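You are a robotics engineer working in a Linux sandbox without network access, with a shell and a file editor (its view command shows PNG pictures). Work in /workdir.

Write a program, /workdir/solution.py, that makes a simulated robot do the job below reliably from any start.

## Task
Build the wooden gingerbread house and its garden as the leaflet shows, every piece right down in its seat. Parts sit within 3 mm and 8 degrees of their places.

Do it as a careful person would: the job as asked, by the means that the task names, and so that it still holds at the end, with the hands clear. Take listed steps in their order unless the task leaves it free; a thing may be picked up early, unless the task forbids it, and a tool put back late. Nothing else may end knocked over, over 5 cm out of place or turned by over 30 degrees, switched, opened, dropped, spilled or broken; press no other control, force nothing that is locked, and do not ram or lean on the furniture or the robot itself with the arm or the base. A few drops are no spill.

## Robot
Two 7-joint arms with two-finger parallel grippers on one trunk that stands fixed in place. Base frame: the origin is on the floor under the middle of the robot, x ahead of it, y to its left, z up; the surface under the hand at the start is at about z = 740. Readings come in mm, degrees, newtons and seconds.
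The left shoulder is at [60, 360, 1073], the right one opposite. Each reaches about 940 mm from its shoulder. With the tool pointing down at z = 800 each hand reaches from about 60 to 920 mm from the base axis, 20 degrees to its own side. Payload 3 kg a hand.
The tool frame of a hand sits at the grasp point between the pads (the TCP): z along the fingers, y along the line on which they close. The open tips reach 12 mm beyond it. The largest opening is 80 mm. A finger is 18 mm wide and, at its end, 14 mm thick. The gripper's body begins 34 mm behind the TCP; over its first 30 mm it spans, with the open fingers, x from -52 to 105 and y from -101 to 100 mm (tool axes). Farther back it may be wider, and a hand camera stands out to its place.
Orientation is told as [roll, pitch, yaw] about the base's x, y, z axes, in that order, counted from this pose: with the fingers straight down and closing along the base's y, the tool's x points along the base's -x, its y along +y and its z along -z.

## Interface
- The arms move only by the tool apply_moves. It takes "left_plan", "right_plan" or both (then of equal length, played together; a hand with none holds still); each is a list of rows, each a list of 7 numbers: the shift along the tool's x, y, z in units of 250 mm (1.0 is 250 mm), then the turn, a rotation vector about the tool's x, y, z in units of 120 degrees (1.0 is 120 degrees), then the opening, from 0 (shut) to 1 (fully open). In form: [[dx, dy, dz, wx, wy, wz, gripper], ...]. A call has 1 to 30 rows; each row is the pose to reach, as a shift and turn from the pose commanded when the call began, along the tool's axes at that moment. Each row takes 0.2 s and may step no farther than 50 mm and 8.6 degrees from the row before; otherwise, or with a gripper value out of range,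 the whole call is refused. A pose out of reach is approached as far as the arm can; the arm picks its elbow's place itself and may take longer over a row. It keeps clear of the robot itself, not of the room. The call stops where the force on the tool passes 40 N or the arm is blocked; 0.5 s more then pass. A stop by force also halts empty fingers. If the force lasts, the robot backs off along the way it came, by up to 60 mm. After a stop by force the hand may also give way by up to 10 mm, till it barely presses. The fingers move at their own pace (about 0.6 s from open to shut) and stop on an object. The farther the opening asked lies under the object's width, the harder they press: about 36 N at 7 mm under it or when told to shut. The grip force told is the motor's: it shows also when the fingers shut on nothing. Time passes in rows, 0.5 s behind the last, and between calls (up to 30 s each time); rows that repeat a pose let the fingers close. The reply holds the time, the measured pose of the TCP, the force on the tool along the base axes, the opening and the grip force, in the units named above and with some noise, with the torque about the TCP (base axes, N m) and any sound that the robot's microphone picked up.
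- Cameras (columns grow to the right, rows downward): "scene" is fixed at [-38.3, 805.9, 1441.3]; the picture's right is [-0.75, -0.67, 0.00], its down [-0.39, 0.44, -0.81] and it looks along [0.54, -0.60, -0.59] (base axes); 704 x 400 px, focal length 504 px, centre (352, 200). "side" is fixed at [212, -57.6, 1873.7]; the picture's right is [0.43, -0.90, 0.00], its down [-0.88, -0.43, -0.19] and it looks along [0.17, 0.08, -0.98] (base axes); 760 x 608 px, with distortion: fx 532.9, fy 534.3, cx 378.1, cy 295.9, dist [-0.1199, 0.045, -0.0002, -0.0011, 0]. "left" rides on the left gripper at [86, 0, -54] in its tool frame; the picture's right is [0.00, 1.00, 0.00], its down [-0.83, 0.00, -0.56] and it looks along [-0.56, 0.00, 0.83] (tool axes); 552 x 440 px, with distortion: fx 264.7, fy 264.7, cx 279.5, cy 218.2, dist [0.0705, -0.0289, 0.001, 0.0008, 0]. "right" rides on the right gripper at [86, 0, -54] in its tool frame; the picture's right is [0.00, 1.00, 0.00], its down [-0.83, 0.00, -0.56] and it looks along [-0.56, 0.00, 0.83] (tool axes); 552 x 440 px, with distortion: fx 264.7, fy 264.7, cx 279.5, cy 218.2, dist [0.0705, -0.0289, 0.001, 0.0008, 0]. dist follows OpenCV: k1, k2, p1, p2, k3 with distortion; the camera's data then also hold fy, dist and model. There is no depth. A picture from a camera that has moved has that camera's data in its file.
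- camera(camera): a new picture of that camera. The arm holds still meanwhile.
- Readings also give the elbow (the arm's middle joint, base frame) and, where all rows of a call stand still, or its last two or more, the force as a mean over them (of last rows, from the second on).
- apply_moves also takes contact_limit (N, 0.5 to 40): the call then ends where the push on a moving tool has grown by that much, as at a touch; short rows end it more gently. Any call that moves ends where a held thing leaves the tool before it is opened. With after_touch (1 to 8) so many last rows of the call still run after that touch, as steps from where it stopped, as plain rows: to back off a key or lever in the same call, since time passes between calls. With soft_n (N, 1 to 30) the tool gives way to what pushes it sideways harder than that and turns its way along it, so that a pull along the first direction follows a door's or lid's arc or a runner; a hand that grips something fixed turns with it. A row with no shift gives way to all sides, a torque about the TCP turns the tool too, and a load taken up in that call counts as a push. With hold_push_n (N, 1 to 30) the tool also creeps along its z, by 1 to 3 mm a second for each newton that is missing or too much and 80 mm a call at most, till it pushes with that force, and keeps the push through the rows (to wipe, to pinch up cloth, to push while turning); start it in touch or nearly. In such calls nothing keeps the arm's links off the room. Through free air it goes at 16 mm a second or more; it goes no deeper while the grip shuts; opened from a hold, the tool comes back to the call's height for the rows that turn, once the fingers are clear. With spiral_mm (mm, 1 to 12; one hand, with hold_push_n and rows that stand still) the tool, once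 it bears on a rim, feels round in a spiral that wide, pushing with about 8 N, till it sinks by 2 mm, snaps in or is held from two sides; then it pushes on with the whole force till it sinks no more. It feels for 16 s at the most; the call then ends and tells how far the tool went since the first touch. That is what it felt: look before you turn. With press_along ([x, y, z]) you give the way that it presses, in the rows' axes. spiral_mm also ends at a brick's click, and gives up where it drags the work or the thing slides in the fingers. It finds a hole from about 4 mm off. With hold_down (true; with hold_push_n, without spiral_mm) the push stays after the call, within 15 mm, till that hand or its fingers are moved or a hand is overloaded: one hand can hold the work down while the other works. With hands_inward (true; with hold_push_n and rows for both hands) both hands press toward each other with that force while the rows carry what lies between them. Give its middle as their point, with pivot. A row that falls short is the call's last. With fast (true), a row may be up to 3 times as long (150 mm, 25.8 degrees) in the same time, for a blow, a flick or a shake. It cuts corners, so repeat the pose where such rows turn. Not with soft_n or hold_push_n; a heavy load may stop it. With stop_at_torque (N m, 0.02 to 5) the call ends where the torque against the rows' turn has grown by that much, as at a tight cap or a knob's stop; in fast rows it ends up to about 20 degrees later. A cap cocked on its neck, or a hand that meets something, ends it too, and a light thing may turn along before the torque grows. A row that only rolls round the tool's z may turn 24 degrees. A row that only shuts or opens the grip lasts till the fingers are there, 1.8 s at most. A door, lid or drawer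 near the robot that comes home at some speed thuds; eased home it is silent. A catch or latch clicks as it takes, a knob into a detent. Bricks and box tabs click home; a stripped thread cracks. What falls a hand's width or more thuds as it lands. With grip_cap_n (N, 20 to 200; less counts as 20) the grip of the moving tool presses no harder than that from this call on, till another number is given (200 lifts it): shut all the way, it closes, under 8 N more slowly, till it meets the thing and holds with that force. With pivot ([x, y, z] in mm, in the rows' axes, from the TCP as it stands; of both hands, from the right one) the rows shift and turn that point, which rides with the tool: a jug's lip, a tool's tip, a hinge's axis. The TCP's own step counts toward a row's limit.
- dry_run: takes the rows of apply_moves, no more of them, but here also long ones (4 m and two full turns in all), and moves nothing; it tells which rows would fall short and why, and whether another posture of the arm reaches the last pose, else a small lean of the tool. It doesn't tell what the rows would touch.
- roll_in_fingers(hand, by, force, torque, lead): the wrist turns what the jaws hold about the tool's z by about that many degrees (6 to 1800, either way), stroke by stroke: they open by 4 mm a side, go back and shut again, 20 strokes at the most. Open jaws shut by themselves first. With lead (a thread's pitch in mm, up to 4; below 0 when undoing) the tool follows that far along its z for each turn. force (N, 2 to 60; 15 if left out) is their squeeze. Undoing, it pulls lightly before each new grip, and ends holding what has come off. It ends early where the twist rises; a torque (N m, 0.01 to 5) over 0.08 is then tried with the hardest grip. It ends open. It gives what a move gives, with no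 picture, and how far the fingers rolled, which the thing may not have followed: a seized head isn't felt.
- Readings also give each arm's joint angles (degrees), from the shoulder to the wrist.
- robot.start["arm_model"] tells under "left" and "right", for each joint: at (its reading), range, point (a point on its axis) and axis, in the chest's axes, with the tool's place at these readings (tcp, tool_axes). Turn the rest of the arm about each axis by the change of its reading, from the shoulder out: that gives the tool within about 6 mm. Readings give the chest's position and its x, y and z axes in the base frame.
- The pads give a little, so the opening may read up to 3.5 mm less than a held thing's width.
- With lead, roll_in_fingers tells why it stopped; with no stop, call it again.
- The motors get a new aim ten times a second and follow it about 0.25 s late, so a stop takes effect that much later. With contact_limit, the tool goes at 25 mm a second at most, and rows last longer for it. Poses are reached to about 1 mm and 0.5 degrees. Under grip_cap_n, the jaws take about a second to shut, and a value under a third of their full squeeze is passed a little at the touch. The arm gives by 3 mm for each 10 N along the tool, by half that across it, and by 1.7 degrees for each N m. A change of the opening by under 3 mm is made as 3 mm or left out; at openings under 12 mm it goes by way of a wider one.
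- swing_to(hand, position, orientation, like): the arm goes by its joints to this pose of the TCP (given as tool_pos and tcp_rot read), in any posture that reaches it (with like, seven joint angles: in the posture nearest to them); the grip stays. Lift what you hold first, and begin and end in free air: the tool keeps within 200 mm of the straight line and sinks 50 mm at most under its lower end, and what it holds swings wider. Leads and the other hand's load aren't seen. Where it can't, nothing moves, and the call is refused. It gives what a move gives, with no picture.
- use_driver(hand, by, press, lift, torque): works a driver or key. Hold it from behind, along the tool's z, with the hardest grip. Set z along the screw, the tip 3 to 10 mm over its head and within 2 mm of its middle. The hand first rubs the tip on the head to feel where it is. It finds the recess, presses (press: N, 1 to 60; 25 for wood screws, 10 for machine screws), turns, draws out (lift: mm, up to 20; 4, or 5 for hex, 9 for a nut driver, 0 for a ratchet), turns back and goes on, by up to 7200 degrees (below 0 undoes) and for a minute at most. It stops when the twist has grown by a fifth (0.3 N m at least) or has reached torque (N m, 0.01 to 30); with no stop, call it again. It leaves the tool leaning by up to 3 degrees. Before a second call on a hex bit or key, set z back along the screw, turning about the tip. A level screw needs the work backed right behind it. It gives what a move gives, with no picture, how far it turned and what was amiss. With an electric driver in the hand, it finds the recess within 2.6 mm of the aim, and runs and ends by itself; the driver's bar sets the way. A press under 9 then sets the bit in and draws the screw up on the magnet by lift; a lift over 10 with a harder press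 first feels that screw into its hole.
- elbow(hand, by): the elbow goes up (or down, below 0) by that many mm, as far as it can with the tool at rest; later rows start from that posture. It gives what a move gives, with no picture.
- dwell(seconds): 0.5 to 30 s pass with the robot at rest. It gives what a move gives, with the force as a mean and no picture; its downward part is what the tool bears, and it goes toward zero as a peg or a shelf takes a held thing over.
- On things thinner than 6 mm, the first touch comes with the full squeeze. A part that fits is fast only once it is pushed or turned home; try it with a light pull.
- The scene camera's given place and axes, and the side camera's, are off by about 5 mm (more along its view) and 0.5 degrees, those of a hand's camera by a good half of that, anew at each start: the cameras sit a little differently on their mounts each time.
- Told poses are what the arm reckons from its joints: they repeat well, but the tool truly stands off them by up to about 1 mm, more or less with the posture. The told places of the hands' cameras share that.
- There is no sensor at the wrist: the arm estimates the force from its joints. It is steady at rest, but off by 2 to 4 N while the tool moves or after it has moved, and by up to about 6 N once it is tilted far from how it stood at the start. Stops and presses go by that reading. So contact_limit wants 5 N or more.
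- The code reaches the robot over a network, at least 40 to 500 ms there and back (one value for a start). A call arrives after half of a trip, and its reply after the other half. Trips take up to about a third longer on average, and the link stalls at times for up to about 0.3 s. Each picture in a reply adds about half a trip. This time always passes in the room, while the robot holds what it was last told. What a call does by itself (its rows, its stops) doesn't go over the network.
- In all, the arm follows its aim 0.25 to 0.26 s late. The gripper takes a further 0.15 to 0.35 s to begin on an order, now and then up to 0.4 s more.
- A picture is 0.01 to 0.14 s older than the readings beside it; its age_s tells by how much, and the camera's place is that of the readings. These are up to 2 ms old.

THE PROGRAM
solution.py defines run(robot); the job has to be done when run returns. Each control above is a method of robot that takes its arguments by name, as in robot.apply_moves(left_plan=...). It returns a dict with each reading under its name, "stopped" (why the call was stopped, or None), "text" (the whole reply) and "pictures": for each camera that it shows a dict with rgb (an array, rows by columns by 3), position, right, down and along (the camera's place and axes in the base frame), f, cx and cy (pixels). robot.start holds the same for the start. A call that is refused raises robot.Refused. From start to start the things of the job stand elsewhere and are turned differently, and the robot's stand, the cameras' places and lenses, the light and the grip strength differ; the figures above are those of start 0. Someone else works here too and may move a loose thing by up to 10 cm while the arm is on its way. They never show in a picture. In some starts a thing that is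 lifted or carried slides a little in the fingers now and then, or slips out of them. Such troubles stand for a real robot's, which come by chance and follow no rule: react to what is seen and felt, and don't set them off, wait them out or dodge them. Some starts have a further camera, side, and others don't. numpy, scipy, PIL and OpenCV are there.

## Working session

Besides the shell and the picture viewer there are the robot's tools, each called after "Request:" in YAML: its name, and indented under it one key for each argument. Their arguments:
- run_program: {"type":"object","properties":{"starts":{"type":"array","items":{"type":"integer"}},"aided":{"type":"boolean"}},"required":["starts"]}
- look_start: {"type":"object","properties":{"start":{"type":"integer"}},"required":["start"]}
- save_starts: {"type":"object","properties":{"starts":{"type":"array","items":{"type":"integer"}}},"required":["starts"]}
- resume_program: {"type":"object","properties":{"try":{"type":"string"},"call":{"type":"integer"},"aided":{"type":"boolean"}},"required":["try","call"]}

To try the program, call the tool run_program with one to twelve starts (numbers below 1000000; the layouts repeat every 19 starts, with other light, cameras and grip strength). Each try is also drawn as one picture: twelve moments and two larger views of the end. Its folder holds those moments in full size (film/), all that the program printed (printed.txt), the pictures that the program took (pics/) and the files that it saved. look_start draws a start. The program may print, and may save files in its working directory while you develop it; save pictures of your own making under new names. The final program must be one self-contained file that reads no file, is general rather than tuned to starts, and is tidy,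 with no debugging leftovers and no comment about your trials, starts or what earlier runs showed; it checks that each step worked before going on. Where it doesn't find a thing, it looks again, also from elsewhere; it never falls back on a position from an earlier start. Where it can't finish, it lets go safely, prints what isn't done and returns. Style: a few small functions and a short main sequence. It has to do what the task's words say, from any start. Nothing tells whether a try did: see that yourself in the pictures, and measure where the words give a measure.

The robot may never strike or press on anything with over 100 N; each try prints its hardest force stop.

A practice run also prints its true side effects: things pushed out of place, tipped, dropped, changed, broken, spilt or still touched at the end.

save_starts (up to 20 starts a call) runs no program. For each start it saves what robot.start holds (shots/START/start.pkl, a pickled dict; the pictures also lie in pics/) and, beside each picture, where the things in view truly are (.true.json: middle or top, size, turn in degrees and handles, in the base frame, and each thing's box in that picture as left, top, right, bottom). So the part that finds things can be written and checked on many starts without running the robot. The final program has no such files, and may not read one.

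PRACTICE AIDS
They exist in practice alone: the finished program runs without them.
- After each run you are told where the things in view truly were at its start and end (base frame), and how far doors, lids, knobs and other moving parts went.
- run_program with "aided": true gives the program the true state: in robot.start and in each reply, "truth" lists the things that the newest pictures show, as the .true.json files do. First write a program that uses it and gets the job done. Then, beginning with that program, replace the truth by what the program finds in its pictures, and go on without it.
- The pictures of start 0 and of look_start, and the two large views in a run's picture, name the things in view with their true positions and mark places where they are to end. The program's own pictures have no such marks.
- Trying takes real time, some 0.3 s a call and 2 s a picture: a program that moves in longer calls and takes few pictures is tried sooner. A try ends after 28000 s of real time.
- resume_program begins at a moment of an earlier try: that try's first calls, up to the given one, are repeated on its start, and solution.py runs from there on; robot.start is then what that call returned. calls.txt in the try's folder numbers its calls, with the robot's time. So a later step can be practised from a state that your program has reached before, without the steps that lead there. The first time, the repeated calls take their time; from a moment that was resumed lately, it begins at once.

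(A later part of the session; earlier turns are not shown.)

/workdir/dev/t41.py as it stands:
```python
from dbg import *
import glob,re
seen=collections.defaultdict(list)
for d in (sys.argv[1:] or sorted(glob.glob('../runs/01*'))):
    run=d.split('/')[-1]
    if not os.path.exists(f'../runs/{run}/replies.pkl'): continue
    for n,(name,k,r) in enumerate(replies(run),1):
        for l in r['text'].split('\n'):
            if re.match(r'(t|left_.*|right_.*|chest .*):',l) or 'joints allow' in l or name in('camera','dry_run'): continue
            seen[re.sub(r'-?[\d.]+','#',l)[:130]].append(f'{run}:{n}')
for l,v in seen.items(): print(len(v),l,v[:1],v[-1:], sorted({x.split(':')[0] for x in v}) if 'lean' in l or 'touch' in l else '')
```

```bash
cd /workdir/dev; grep -E "LEG|TROUBLE|stop|sound|route|left " ../runs/029_start31/log.txt | sed -E 's/ +/ /g' | cut -c1-200 | awk '/dry_run/{n++; next} {if(n) print "   (" n " dry runs short)"; n=0; print}'; python t41.py ../runs/029_start31 | head -20; tail -22 ../runs/029_start31/log.txt | cut -c1-150; cat chk.py
```

```text
0s c1 p0 LEG gumdrop right 14.3 18 0.25 [ -0.18 -0. 17.34 -0. -40.13 0. ] goal 
1100s c28 p7 left gumdrop 0.85 5 [-0. -0.27 0. 0.39 -0.09 -0.03] 
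1100s c29 p7 LEG gumdrop right 2.1 18 0.25 [ 0. 0. 15.96 0. -20. 0. ] goal 
1159s c59 p12 left gumdrop 0.79 1 [ 0.13 -0.01 0. -0.13 0.08 0.03] 
1181s c64 p12 LEG gumdrop left 2.3 18 0.25 [ 0. 0. 15.96 0. -20. 0. ] goal 
1224s c92 p17 left gumdrop 0.72 1 [ 0.48 0.09 -0. 0.16 -0.02 0.21] 
1233s c96 p17 LEG fence right 8.4 56 0.25 [ 0. 0. 29. -16.48 16.48 88.9 ] goal 
1276s c124 p22 left fence 0.86 1 [ 0.17 1.04 -0. 0.58 -0.01 0.09] 
1276s c125 p22 LEG fence right 3.1 56 0.25 [ 0. 0. 18. -19.61 19.61 88.44] goal 
1324s c155 p27 left fence 0.83 1 [-0.05 0.81 -0. 0.64 0.15 0.14] 
4 stopped in row # (right hand): the force on the tool changed by as much as was asked; the commanded pose now lies on the row's lin ['029_start31:11'] ['029_start31:151'] 
1 stopped in row # (left hand): the force on the tool changed by as much as was asked; the commanded pose now lies on the row's line ['029_start31:88'] ['029_start31:88'] 
1320s c151 p26 pushed fence True [ 0.3  -0.47  1.28 -0.08  0.06  0.16] 
1324s c155 p27 follow board [ 0.32  0.28  0.29 -0.14  0.05  0.12] 0.66  #49
1324s c155 p27 refit fence [-0.05  0.81 -0.93  0.64  0.15  0.14] 0.83  #50
1324s c155 p27 left fence 0.83 1 [-0.05  0.81 -0.    0.64  0.15  0.14] 
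1392s c197 p39 follow tray [-0.18 -0.36  0.23 -0.02  0.05 -0.02] 0.9  #51
1392s c197 p39 follow rack [ 0.02 -0.46  0.76 -0.16  0.09  0.24] 0.93  #52
1392s c197 p39 follow board [-0.03 -0.07  0.17 -0.22 -0.    0.01] 0.79  #53
1392s c197 p39 refit post [-0.26 -0.58 -0.15 -0.17 -0.36 -0.31] 0.77  #54
1392s c197 p39 refit post [-0.24 -0.34  0.55  0.23 -0.25 -0.47] 0.82  #55
1392s c197 p39 refit lollipop [ 0.13  0.09 -0.8   0.21 -1.23  0.21] 0.8  #56
1392s c197 p39 refit lollipop [ 0.51 -0.13 -0.92  0.14 -0.89 -0.06] 0.75  #57
1392s c197 p39 refit fence [ 0.19 -0.32 -2.17  0.02  0.48 -0.  ] 0.81  #58
1392s c197 p39 refit fence [ 0.08 -0.25 -1.56 -0.34 -0.85 -0.35] 0.78  #59
1392s c197 p39 refit roof [ 0.3  -0.24 -0.07 -0.58 -0.2   0.46] 0.85  #60
1392s c197 p39 refit roof [ 0.12 -0.21 -0.34 -0.    0.88  0.25] 0.86  #61
1392s c197 p39 refit beam [-0.48  2.35 -0.72  0.91  0.49  0.27] 0.87  #62
1392s c197 p39 refit chimney [-0.2  -1.56 -0.26 -0.57  0.31  0.52] 0.74  #63
1392s c197 p39 refit gumdrop [-0.14  0.24 -1.67 -0.08 -0.07 -0.01] 0.95  #64
1392s c197 p39 refit gumdrop [ 0.12  0.34 -1.55 -0.23  0.01  0.  ] 0.95  #65
1392s c197 p39 refit gumdrop [-0.06  0.24 -1.98 -0.07 -0.    0.04] 0.97  #66
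1392s c197 p39 refit gumdrop [-0.39 -0.08 -1.7  -0.09 -0.22 -0.05] 0.97  #67
1411s c200 p39 END cpu 53.92 wall 349.07 rss 490 
# stdin: one line a start: name; board x y yaw; then x y z of 4 posts, 2 walls, 2 gables, beam, 2 roofs, chimney, 2 lollipops, gumdrop
from dbg import *
kinds=['post']*4+['wall']*2+['gable']*2+['beam']+['roof']*2+['chimney']+['lollipop']*2+['gumdrop']
for l in sys.stdin:
    a=l.split(); n=np.array(a[1:],float); P=n[3:].reshape(-1,3); out=[]
    for d in np.linspace(-.5,.5,11):
        B=shift(n[0],n[1],758)@turn(Z,n[2]+d)
        out.append([min(np.linalg.norm(apply(B@s,SHAPES[k].middle)-p) for s in SEATS[k]) for k,p in zip(kinds,P)])
    e=min(out,key=lambda e:np.sum(np.square(e)[:4])+np.sum(np.square(e)[-3:])); print(a[0],np.round(e,1),'max',round(max(e),1))
```

View /workdir/runs/029_start31/film.png

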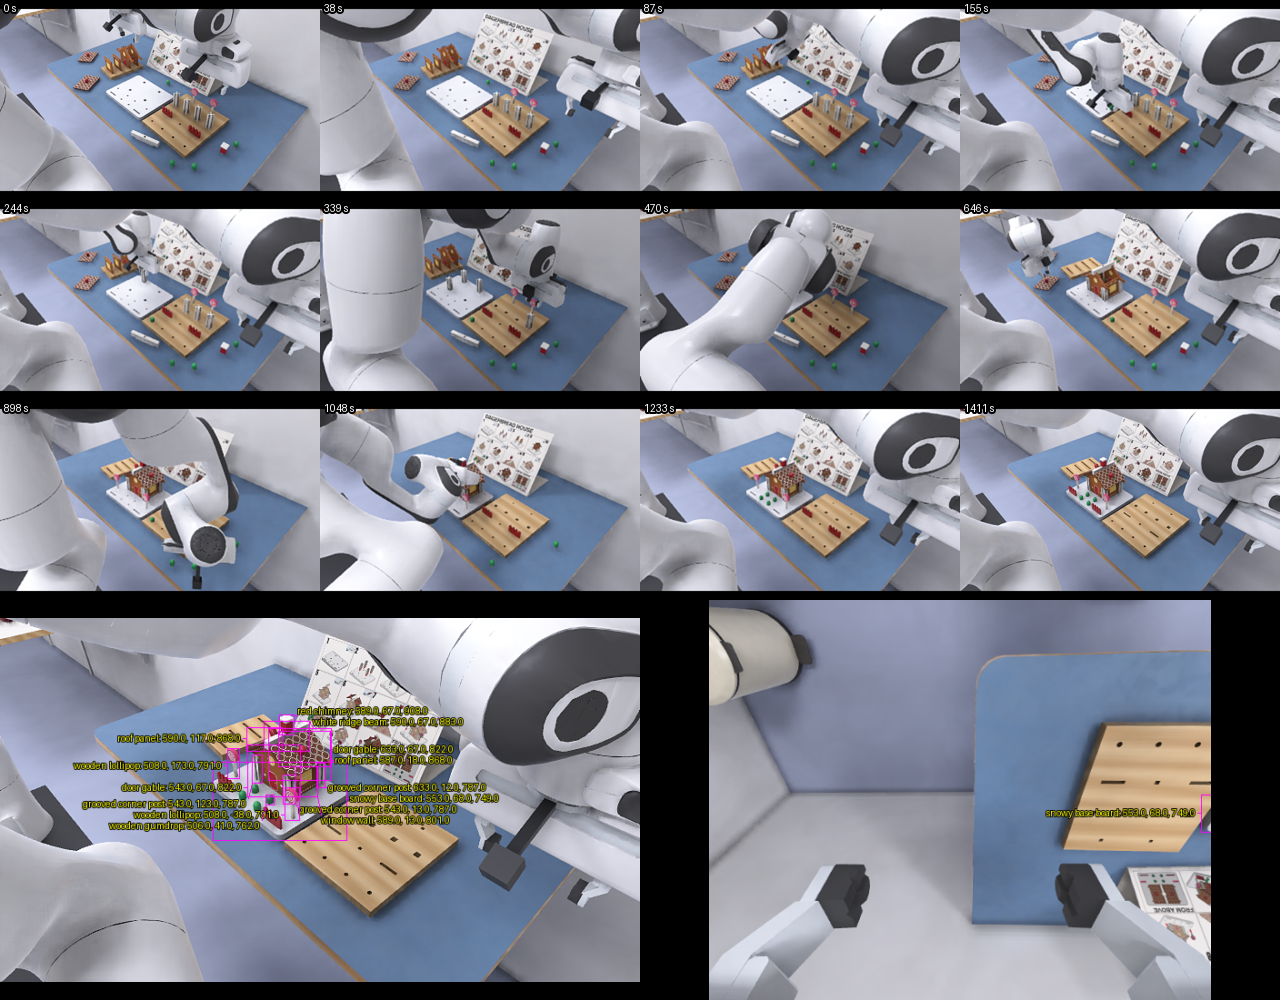

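```bash
cd /workdir/dev; ls; cat build.sh; wc -l p*.py d_debug.py; ls ../runs | tail -20
```

```text
ba0.py
bench.py
br.sh
brief.py
build.sh
cal0.pkl
cal0.py
cal1.pkl
cal2.pkl
chk.py
d_debug.py
dbg.py
e_hook.py
fin.py
lg.sh
lib0.py
meas.py
mkbench.py
mont.py
multi.sh
old1
old2
old3
old4
old5
old6
old7
ov2.py
ovs.py
p1_geo.py
p2_models.py
p3_vision.py
p4_arm.py
p5_plan.py
p6_site.py
p7_task.py
rep.py
seg.sh
t1.py
t10.py
t11.py
t12.py
t13.py
t14.py
t15.py
t16.py
t17.py
t18.py
t19.py
t2.py
t20.py
t21.py
t22.py
t23.py
t24.py
t25.py
t26.py
t27.py
t28.py
t29.py
t3.py
t30.py
t31.py
t32.py
t33.py
t34.py
t35.py
t36.py
t37.py
t38.py
t39.py
t4.py
t40.py
t41.py
t42.py
t43.py
t44.py
t45.py
t46.py
t47.py
t48.py
t49.py
t5.py
t50.py
t51.py
t52.py
t53.py
t54.py
t55.py
t56.py
t57.py
t58.py
t59.py
t6.py
t60.py
t61.py
t62.py
t63.py
t64.py
t7.py
t8.py
t9.py
tri.py
x_cal.py
x_reach.py
#!/bin/bash
# ./build.sh -> debug build; ./build.sh final -> tidy build
cd /workdir/dev
if [ "$1" = final ]; then cat p[1-9]_*.py | grep -v '#D$' > ../solution.py; else cat p[1-9]_*.py d_debug.py > ../solution.py; fi
if [ "$1" = resume ]; then echo "RESUME = '$(base64 -w0 ../runs/$2/state$(printf %04d $3).pkl)'" >> ../solution.py; fi
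python -c "import ast;ast.parse(open('../solution.py').read())"; wc -l ../solution.py
   220 p1_geo.py
   159 p2_models.py
   353 p3_vision.py
   177 p4_arm.py
   486 p5_plan.py
   417 p6_site.py
   445 p7_task.py
    88 d_debug.py
  2345 total
020_start7
020_start9
021_start7
022_start10
023_start9
024_start11
025_start10
026_start22
026_start24
026_start25
026_start26
027_start27
027_start28
027_start29
027_start30
028_start31
028_start32
028_start33
028_start34
029_start31
```

```bash
cd /workdir/dev; cat p1_geo.py p2_models.py
```

```text
"""Builds the wooden gingerbread house and its garden in the leaflet's order.

Lengths are in mm and angles in degrees; poses are 4 x 4 matrices in the base frame unless named otherwise.
"""
import collections
import contextlib
import copy
import dataclasses
import functools
import itertools

import cv2
import numpy as np
from scipy.ndimage import maximum_filter1d
from scipy.spatial import ConvexHull
from scipy.spatial.transform import Rotation

X, Y, Z = np.eye(3)
RANDOM = np.random.default_rng(0)


class Trouble(Exception):
    """A step did not work out."""


class Slip(Trouble):
    """A held part is no longer in the fingers."""


# ---------------------------------------------------------------- poses and solids

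def pose(position=(0, 0, 0), rotation=None):
    result = np.eye(4)
    result[:3, 3] = position
    if rotation is not None:
        result[:3, :3] = rotation
    return result


def shift(x=0.0, y=0.0, z=0.0):
    return pose((x, y, z))


def turn(axis, degrees):
    return pose(rotation=cv2.Rodrigues(np.radians(degrees) * np.asarray(axis, float))[0])


def inverse(frame):
    return pose(-frame[:3, :3].T @ frame[:3, 3], frame[:3, :3].T)


def apply(frame, points):
    return points @ frame[:3, :3].T + frame[:3, 3]


def twist(frame):
    """The shift and the rotation vector of a pose."""
    return np.r_[frame[:3, 3], Rotation.from_matrix(frame[:3, :3]).as_rotvec(degrees=True)]


def untwist(six):
    return shift(*six[:3]) @ turn(six[3:], 1)


def unit(vectors):
    return vectors / (np.linalg.norm(vectors, axis=-1, keepdims=True) + 1e-12)


def dot(a, b):
    return np.einsum('...i,...i->...', a, b)


def box(xs, ys, zs):
    return np.array(list(itertools.product(*[(-s, s) if np.isscalar(s) else s for s in (xs, ys, zs)])), float)


def slab(outline, half=3.0):
    """A plate with this outline in x and z."""
    return np.array([(x, y, z) for x, z in outline for y in (-half, half)], float)


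def circle(x, y, radius, corners=24):
    angles = np.arange(corners) * 2 * np.pi / corners
    return np.c_[x + radius * np.cos(angles), y + radius * np.sin(angles)]


def rectangle(x, y, half_x, half_y):
    return np.array([(-1, -1), (1, -1), (1, 1), (-1, 1)]) * (half_x, half_y) + (x, y)


def lathe(profile):
    return np.array([(*point, z) for radius, z in profile for point in circle(0, 0, radius)])


def dome(radius, foot, top):
    return lathe([(radius, foot)] + [(radius * np.cos(a), top - radius + radius * np.sin(a))
                                     for a in np.radians([0, 18, 36, 54, 72, 86])])


def peg(half_x, half_y, length, chamfer=1.0):
    return np.r_[box(half_x, half_y, (chamfer - length, 0)), box(half_x - chamfer, half_y - chamfer, (-length, 0))]


class Solids:
    """A union of convex bodies, each given by its corners."""

    def __init__(self, bodies):
        self.hulls = [ConvexHull(corners) for corners in bodies]
        planes = [np.unique(hull.equations.round(5) + 0.0, axis=0) for hull in self.hulls]
        self.planes = np.concatenate(planes)
        self.first = np.cumsum([0] + [len(p) for p in planes[:-1]])
        self.corners = np.concatenate([hull.points[hull.vertices] for hull in self.hulls])
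        self.middle = (self.corners.min(0) + self.corners.max(0)) / 2
        self.radius = np.linalg.norm(self.corners - self.middle, axis=1).max()

    def distances(self, points):
        """Each point's distance from each body, below zero inside."""
        return np.maximum.reduceat(points @ self.planes[:, :3].T + self.planes[:, 3], self.first, axis=1)

    def entry(self, eye, points, margin=-0.15):
        """After what share of the way from the eye to each point these bodies, grown by the margin, are met; else 1."""
        rays = points - eye
        share = np.clip(dot(self.middle - eye, rays) / dot(rays, rays), 0, 1)
        near = np.linalg.norm(eye + rays * share[:, None] - self.middle, axis=1) < self.radius + 3
        rate = rays[near] @ self.planes[:, :3].T + 1e-9
        cross = -(self.planes[:, :3] @ eye + self.planes[:, 3] - margin) / rate
        enter = np.maximum.reduceat(np.where(rate < 0, cross, 0), self.first, axis=1)
        leave = np.minimum.reduceat(np.where(rate > 0, cross, 1), self.first, axis=1)
        result = np.ones(len(points))
        result[near] = np.where(enter < leave, enter, 1).min(1, initial=1)
        return result


class Shape(Solids):
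    """Coloured bodies and the marks on them, with points spread over their faces and edges.

    A mark is (frame, outline, sign): an anticlockwise outline in that frame's x-y plane, with
    sign 1 where its inside is the lighter and -1 where it is the darker.
    """

    def __init__(self, bodies, marks=(), step=2.0):
        super().__init__([corners for _, corners in bodies])
        self.step = step
        faces = [self._face_points(k, colour) for k, (colour, _) in enumerate(bodies)]
        self.points, self.normals, self.colours = map(np.concatenate, zip(*faces))
        edges = [self._edge_points(k) for k in range(len(bodies))] + [self._mark_points(*mark) for mark in marks]
        self.edges, self.tangents, self.left, self.right, self.signs = map(np.concatenate, zip(*edges))
        self.steps, self.colour = np.full(len(self.edges), step), np.bincount(self.colours).argmax()
        self.cloud = np.r_[self.corners, self.edges[self.signs == 0], self.points]
        self.cloud = self.cloud[np.unique(np.round(self.cloud / 3), axis=0, return_index=True)[1]]

    def resting(self, down):
        """The pose in which the shape rests on the plane z = 0 with about this side down."""
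        centre = np.average([hull.points.mean(0) for hull in self.hulls], 0, [hull.volume for hull in self.hulls])
        planes = ConvexHull(self.corners).equations
        depths = -(planes[:, :3] @ centre + planes[:, 3])
        face = np.argmax(planes[:, :3] @ down / depths)
        rotation = Rotation.align_vectors([-Z], [planes[face, :3]])[0].as_matrix()
        return pose(depths[face] * Z - rotation @ centre, rotation)

    def marks_near(self, point, radius):
        """This shape with no edges but those of the marks round that point."""
        result, keep = copy.copy(self), (self.signs != 0) & (np.linalg.norm(self.edges - point, axis=1) < radius)
        for name in ('edges', 'tangents', 'left', 'right', 'signs', 'steps'):
            setattr(result, name, getattr(self, name)[keep])
        return result

    def _others(self, k, points):
        return np.delete(self.distances(points), k, axis=1).min(1, initial=9)

    def _face_points(self, k, colour):
        hull = self.hulls[k]
        triangles = hull.points[hull.simplices]
        areas = np.linalg.norm(np.cross(triangles[:, 1] - triangles[:, 0], triangles[:, 2] - triangles[:, 0]), axis=1)
        faces = RANDOM.choice(len(areas), int(hull.area / (2 * self.step) ** 2) + 1, p=areas / areas.sum())
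        points = np.einsum('nk,nki->ni', RANDOM.dirichlet([1, 1, 1], len(faces)), triangles[faces])
        normals = hull.equations[faces, :3]
        keep = self._others(k, points + 0.1 * normals) > 0
        return points[keep], normals[keep], np.full(keep.sum(), colour)

    def _along(self, a, b):
        count = max(1, round(np.linalg.norm(b - a) / self.step))
        return [(a + (b - a) * (i + 0.5) / count, unit(b - a)) for i in range(count)]

    def _edge_points(self, k):
        hull, rows = self.hulls[k], []
        for face, (corners, neighbours) in enumerate(zip(hull.simplices, hull.neighbors)):
            for opposite, other in enumerate(neighbours):
                left, right = hull.equations[[face, other], :3]
                if other > face and left @ right < 0.9999:
                    ends = hull.points[np.delete(corners, opposite)]
                    rows += [(*sample, left, right) for sample in self._along(*ends)]
        points, tangents, left, right = map(np.array, zip(*rows))
        keep = self._others(k, points) > -0.05
        for face, other in ((left, right), (right, left)):
            beyond = points + 0.3 * unit(other - face * dot(face, other)[:, None])
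            keep &= (self._others(k, beyond - 0.1 * face) > 0) | (self._others(k, beyond + 0.1 * face) < 0)
        return points[keep], tangents[keep], left[keep], right[keep], np.zeros(keep.sum())

    def _mark_points(self, frame, outline, sign):
        corners = apply(frame, np.c_[outline, np.zeros(len(outline))])
        rows = [sample for a, b in zip(corners, np.roll(corners, -1, 0)) for sample in self._along(a, b)]
        points, tangents = map(np.array, zip(*rows))
        normals = np.tile(frame[:3, 2], (len(points), 1))
        return points, tangents, normals, normals, np.full(len(points), float(sign))


class Assembly(Shape):
    """Shapes that move as one, each given with its pose in the whole."""

    def __init__(self, members):
        Solids.__init__(self, [apply(frame, hull.points) for shape, frame in members for hull in shape.hulls])
        self.colour = members[0][0].colour
        for names, carry in ((('points', 'edges', 'cloud'), apply),
                             (('normals', 'tangents', 'left', 'right'), lambda frame, rows: rows @ frame[:3, :3].T),
                             (('colours', 'signs', 'steps'), lambda frame, rows: rows)):
            for name in names:
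                setattr(self, name, np.concatenate([carry(frame, getattr(shape, name)) for shape, frame in members]))


# ---------------------------------------------------------------- the kit

TABLE_Z = 740.0
DECK = 18.0                     # thickness of the base board, the tray and the rack
SLOPE = 35.0                    # of the roof
WHITE, WOOD, BROWN, ICED, RED, PINK, GREEN, BLACK = range(8)
CHROMAS = np.array([            # of these colours: log r/g and log b/g against the table's top, and their spread
    (0.2, -0.21, 0.1), (0.36, -0.46, 0.1), (0.6, -0.62, 0.16), (0.44, -0.32, 0.17),
    (1.1, -0.27, 0.32), (0.7, 0.0, 0.3), (-0.55, -0.55, 0.32)])
HALF_TURNS = [turn(Z, a) for a in (0, 180)]
QUARTER_TURNS = [turn(Z, a) for a in (0, 90, 180, 270)]
FACES = [turn(Z, a) @ shift(y=-3) @ turn(X, 90) for a in (0, 180)]


def mirrored(corners):
    return [corners, corners * (-1, 1, 1)]


def post_shape():
    column = np.r_[box((3.4, 10), (3.4, 10), (0, 68.5)), box((4.9, 10), (4.9, 10), (0, 70))]
    return Shape([(WHITE, box(5, 5, (0, 70))), (WHITE, peg(6, 6, 12))]
                 + [(WHITE, apply(quarter, column)) for quarter in QUARTER_TURNS])


def wall_shape():
    plate = slab([(-37.5, 0), (37.5, 0), (39.5, 2), (39.5, 86), (-39.5, 86), (-39.5, 2)])
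    dots = [circle(x, z, 2.4, 8) for x in np.arange(-4, 5) * 7.0 for z in (7.5, 77)]
    window = rectangle(0, 45, 19.8, 17.4)
    return Shape([(BROWN, plate)], [(face, mark, 1) for face in FACES for mark in [*dots, window]])


def gable_shape():
    bodies = [slab([(-47.5, 0), (47.5, 0), (49.5, 2), (49.5, 72), (-49.5, 72), (-49.5, 2)]), box(7.4, 3, (72, 119.3))]
    bodies += mirrored(slab([(7.4, 72), (86.6, 72), (7.4, 127.5)]))
    bodies += mirrored(slab([(77.6, 72), (90, 72), (90, 81.2), (83.1, 86), (77.6, 78.3)]))
    dots = [circle(side * (14.1 + 7.05 * k), 117.5 - 4.93 * k, 2.4, 8) for k in range(9) for side in (-1, 1)]
    dots += [circle(0, 84.5, 12.2), circle(-30, 30, 4, 12), circle(30, 30, 4, 12)]
    return Shape([(BROWN, body) for body in bodies], [(face, mark, 1) for face in FACES for mark in dots])


def beam_shape():
    keel = np.r_[box(7, 41.5, (-3, 0)), box(7, 39.5, (-6, 0))]
    return Shape([(WHITE, box(7, 60, (0, 20))), (WHITE, keel)], [(shift(z=20), rectangle(0, 0, 3.85, 3.85), -1)])


def roof_shape():
    keel = np.r_[box(30, 41.5, (-3, 0)), box(30, 39.5, (-6, 0))]
    rings = [(shift(z=6), circle(x, y, radius, 16), sign) for x in np.arange(-31.5, 32, 21) for y in range(-50, 51, 20)
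             for radius, sign in ((9.5, 1), (8.1, -1))]
    return Shape([(ICED, box(42, 60, (0, 6))), (ICED, keel), (RED, dome(9, 6, 26))], rings, 2.5)


def chimney_shape():
    rounding = (1.2, 28), (2, 29.2), (2, 33.8), (1.2, 35)
    cap = np.array([(*point, z) for x, y in rectangle(0, 0, 10, 10) for radius, z in rounding
                    for point in circle(x, y, radius, 8)])
    return Shape([(RED, box(10, 10, (0.5, 28.5))), (WHITE, cap), (WHITE, peg(3.5, 3.5, 11.5) + 0.5 * Z)], step=1.5)


def lollipop_shape():
    disc = apply(shift(z=62) @ turn(X, 90), lathe([(17, -5), (17, 5)]))
    return Shape([(PINK, disc), (WHITE, box(3.5, 3.5, (0, 46))), (WHITE, peg(3.5, 3.5, 12))], step=1.5)


def gumdrop_shape():
    body = lathe([(9, 0.45), (9, 11.8), (8.2, 14.6), (7, 17), (4.7, 18.9), (2.2, 20.2)])
    return Shape([(GREEN, body), (WOOD, lathe([(2.6, -12), (4.05, -11.55), (4.05, 0.45)]))], step=1.5)


def fence_shape():
    pickets = [slab([(x - 5.5, 16), (x + 5.5, 16), (x + 5.5, 28), (x, 34), (x - 5.5, 28)])
               for x in (-22.5, -7.5, 7.5, 22.5)]
    return Shape([(RED, body) for body in [box(28, 3, (0, 16)), peg(20, 3, 12)] + pickets], step=1.5)


def deck_shape(colour, outline, holes):
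    plate = np.array([(*point, z) for point in outline for z in (-DECK, 0)])
    return Shape([(colour, plate)], [(pose(), hole, -1) for hole in holes], 3.0)


HOLES = {'post': rectangle(0, 0, 6.35, 6.35), 'lollipop': rectangle(0, 0, 3.85, 3.85),
         'chimney': rectangle(0, 0, 3.85, 3.85), 'gumdrop': circle(0, 0, 4.35, 12),
         'fence': rectangle(0, 0, 20.35, 3.35), 'wall': rectangle(0, 0, 39.85, 3.35),
         'gable': rectangle(0, 0, 49.85, 3.35)}
ROOF_SEAT = shift(7.4, 0, 127.5) @ turn(Y, SLOPE) @ shift(x=43.2)
SEATS = {      # on the base board, in the leaflet's order; the garden lies toward -y
    'post': [shift(x, y) for y in (80, -10) for x in (-55, 55)],
    'wall': [shift(x, 35) @ turn(Z, 90) for x in (-55, 55)],
    'gable': [shift(0, y) for y in (80, -10)],
    'beam': [shift(0, 35, 119.3)],
    'roof': [shift(0, 35) @ half @ ROOF_SEAT for half in HALF_TURNS],
    'chimney': [shift(0, 35, 139.3)],
    'lollipop': [shift(x, -45) for x in (-106, 106)],
    'gumdrop': [shift(x, y) for y in (-47, -83) for x in (-27, 27)],
    'fence': [shift(x, -87) for x in (-88, 88)]}
ORDER = list(SEATS)
TRAY_SEATS = {'post': [shift(x, 35) for x in (-90, -30, 30, 90)], 'lollipop': [shift(x, 105) for x in (-50, 50)],
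              'fence': [shift(x, -35) for x in (-75, 75)], 'chimney': [shift(0, -35)],
              'gumdrop': [shift(x, -105) for x in (-90, -30, 30, 90)]}
RACK_SEATS = {'wall': [shift(0, y, -13) for y in (-75, -25)], 'gable': [shift(0, y, -13) for y in (25, 75)]}


def holes(seats, kinds):
    return [HOLES[kind] + seat[:2, 3] for kind in kinds for seat in seats[kind]]


def board_shape():
    outline = np.concatenate([circle(x, y, 12) for x, y in rectangle(0, 0, 118, 93)])
    return deck_shape(WHITE, outline, holes(SEATS, ('post', 'lollipop', 'gumdrop', 'fence')))


def leaflet_shape():
    sheet, foot = apply(turn(X, 60), box(210, (0, 297), (-1, 0))), box(210, (4, 190), (0, 2))
    return Shape([(WHITE, sheet), (WHITE, foot)], step=6.0)


SHAPES = {'post': post_shape(), 'wall': wall_shape(), 'gable': gable_shape(), 'beam': beam_shape(),
          'roof': roof_shape(), 'chimney': chimney_shape(), 'lollipop': lollipop_shape(), 'gumdrop': gumdrop_shape(),
          'fence': fence_shape(), 'board': board_shape(), 'leaflet': leaflet_shape(),
          'tray': deck_shape(WOOD, rectangle(0, 0, 120, 135), holes(TRAY_SEATS, TRAY_SEATS)),
          'rack': deck_shape(WOOD, rectangle(0, 0, 62.5, 100), holes(RACK_SEATS, RACK_SEATS))}
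STOCK = {      # what each deck holds before the work begins
    'board': [], 'tray': [(kind, seat) for kind in ('post', 'lollipop', 'fence') for seat in TRAY_SEATS[kind]],
    'rack': [(kind, seat) for kind in RACK_SEATS for seat in RACK_SEATS[kind]]}
FIXTURES, PLATES = ('tray', 'rack', 'board', 'leaflet'), ('wall', 'gable')
SYMMETRIES = {**dict.fromkeys(SEATS, HALF_TURNS), 'post': QUARTER_TURNS, 'chimney': QUARTER_TURNS,
              'gumdrop': [turn(Z, a) for a in range(0, 360, 10)]}
DOWN_SIDES = {**dict.fromkeys(('wall', 'gable', 'lollipop', 'fence'), [Y]),
              **dict.fromkeys(('post', 'beam', 'chimney'), [-Z, X, Z]),
              'gumdrop': [-Z, X], 'roof': [-Z, Z + 0.5 * X, Z + 0.35 * Y]}
RESTS = {**{kind: np.array([SHAPES[kind].resting(side) for side in sides]) for kind, sides in DOWN_SIDES.items()},
         **dict.fromkeys(STOCK, shift(z=DECK)[None]), 'leaflet': pose()[None]}


# ---------------------------------------------------------------- the hand

OPEN = 80.0
DOWN = turn(Y, 180)             # the tool frame with the fingers straight down
MOUNT = shift(86, 0, -54) @ turn(Y, -34.2) @ turn(Z, 90)        # the hand's camera in the tool frame, as told
FINGER = Shape([(BLACK, box(9.3, (0, 14), (-7, 12))),
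                (BLACK, np.r_[box(9.5, (8, 14), (-7, 0)), box(11, (12, 26), (-36, -22))])])
PALM = Shape([(BLACK, body) for body in (
    np.r_[box(22, 101, (-40, -34)), box(32, 104, (-112, -70))], box((-53, -28), 17, (-84, -43)),
    box(35, 92, (-152, -100)), slab([(73, -60), (92, -46), (110, -70), (90, -86)], 15),
    slab([(28, -86), (80, -68), (84, -78), (30, -99)], 7), lathe([(46, -100), (46, -295)]))], step=4.0)
WRIST = Solids([lathe([(42, -50), (55, -35), (55, 45)])[::2],      # z runs along the wrist's hinge, x toward the elbow
                np.r_[lathe([(55, 40), (55, 105), (42, 132)])[::2], apply(turn(Y, 90), lathe([(57, 250)]))[::2]]])
PALM_FACE = Solids([box(22, 101, (-40, -34))])
PADS = Shape([(BLACK, apply(half, box(8.8, (39.8, 49), (-4.8, 9.9)))) for half in HALF_TURNS], step=1.0)   # when open


def finger_frames(width):
    return [half @ shift(y=width / 2) for half in HALF_TURNS]


def hand_bodies(width):
    return [(PALM, pose())] + [(FINGER, frame) for frame in finger_frames(width)]
```

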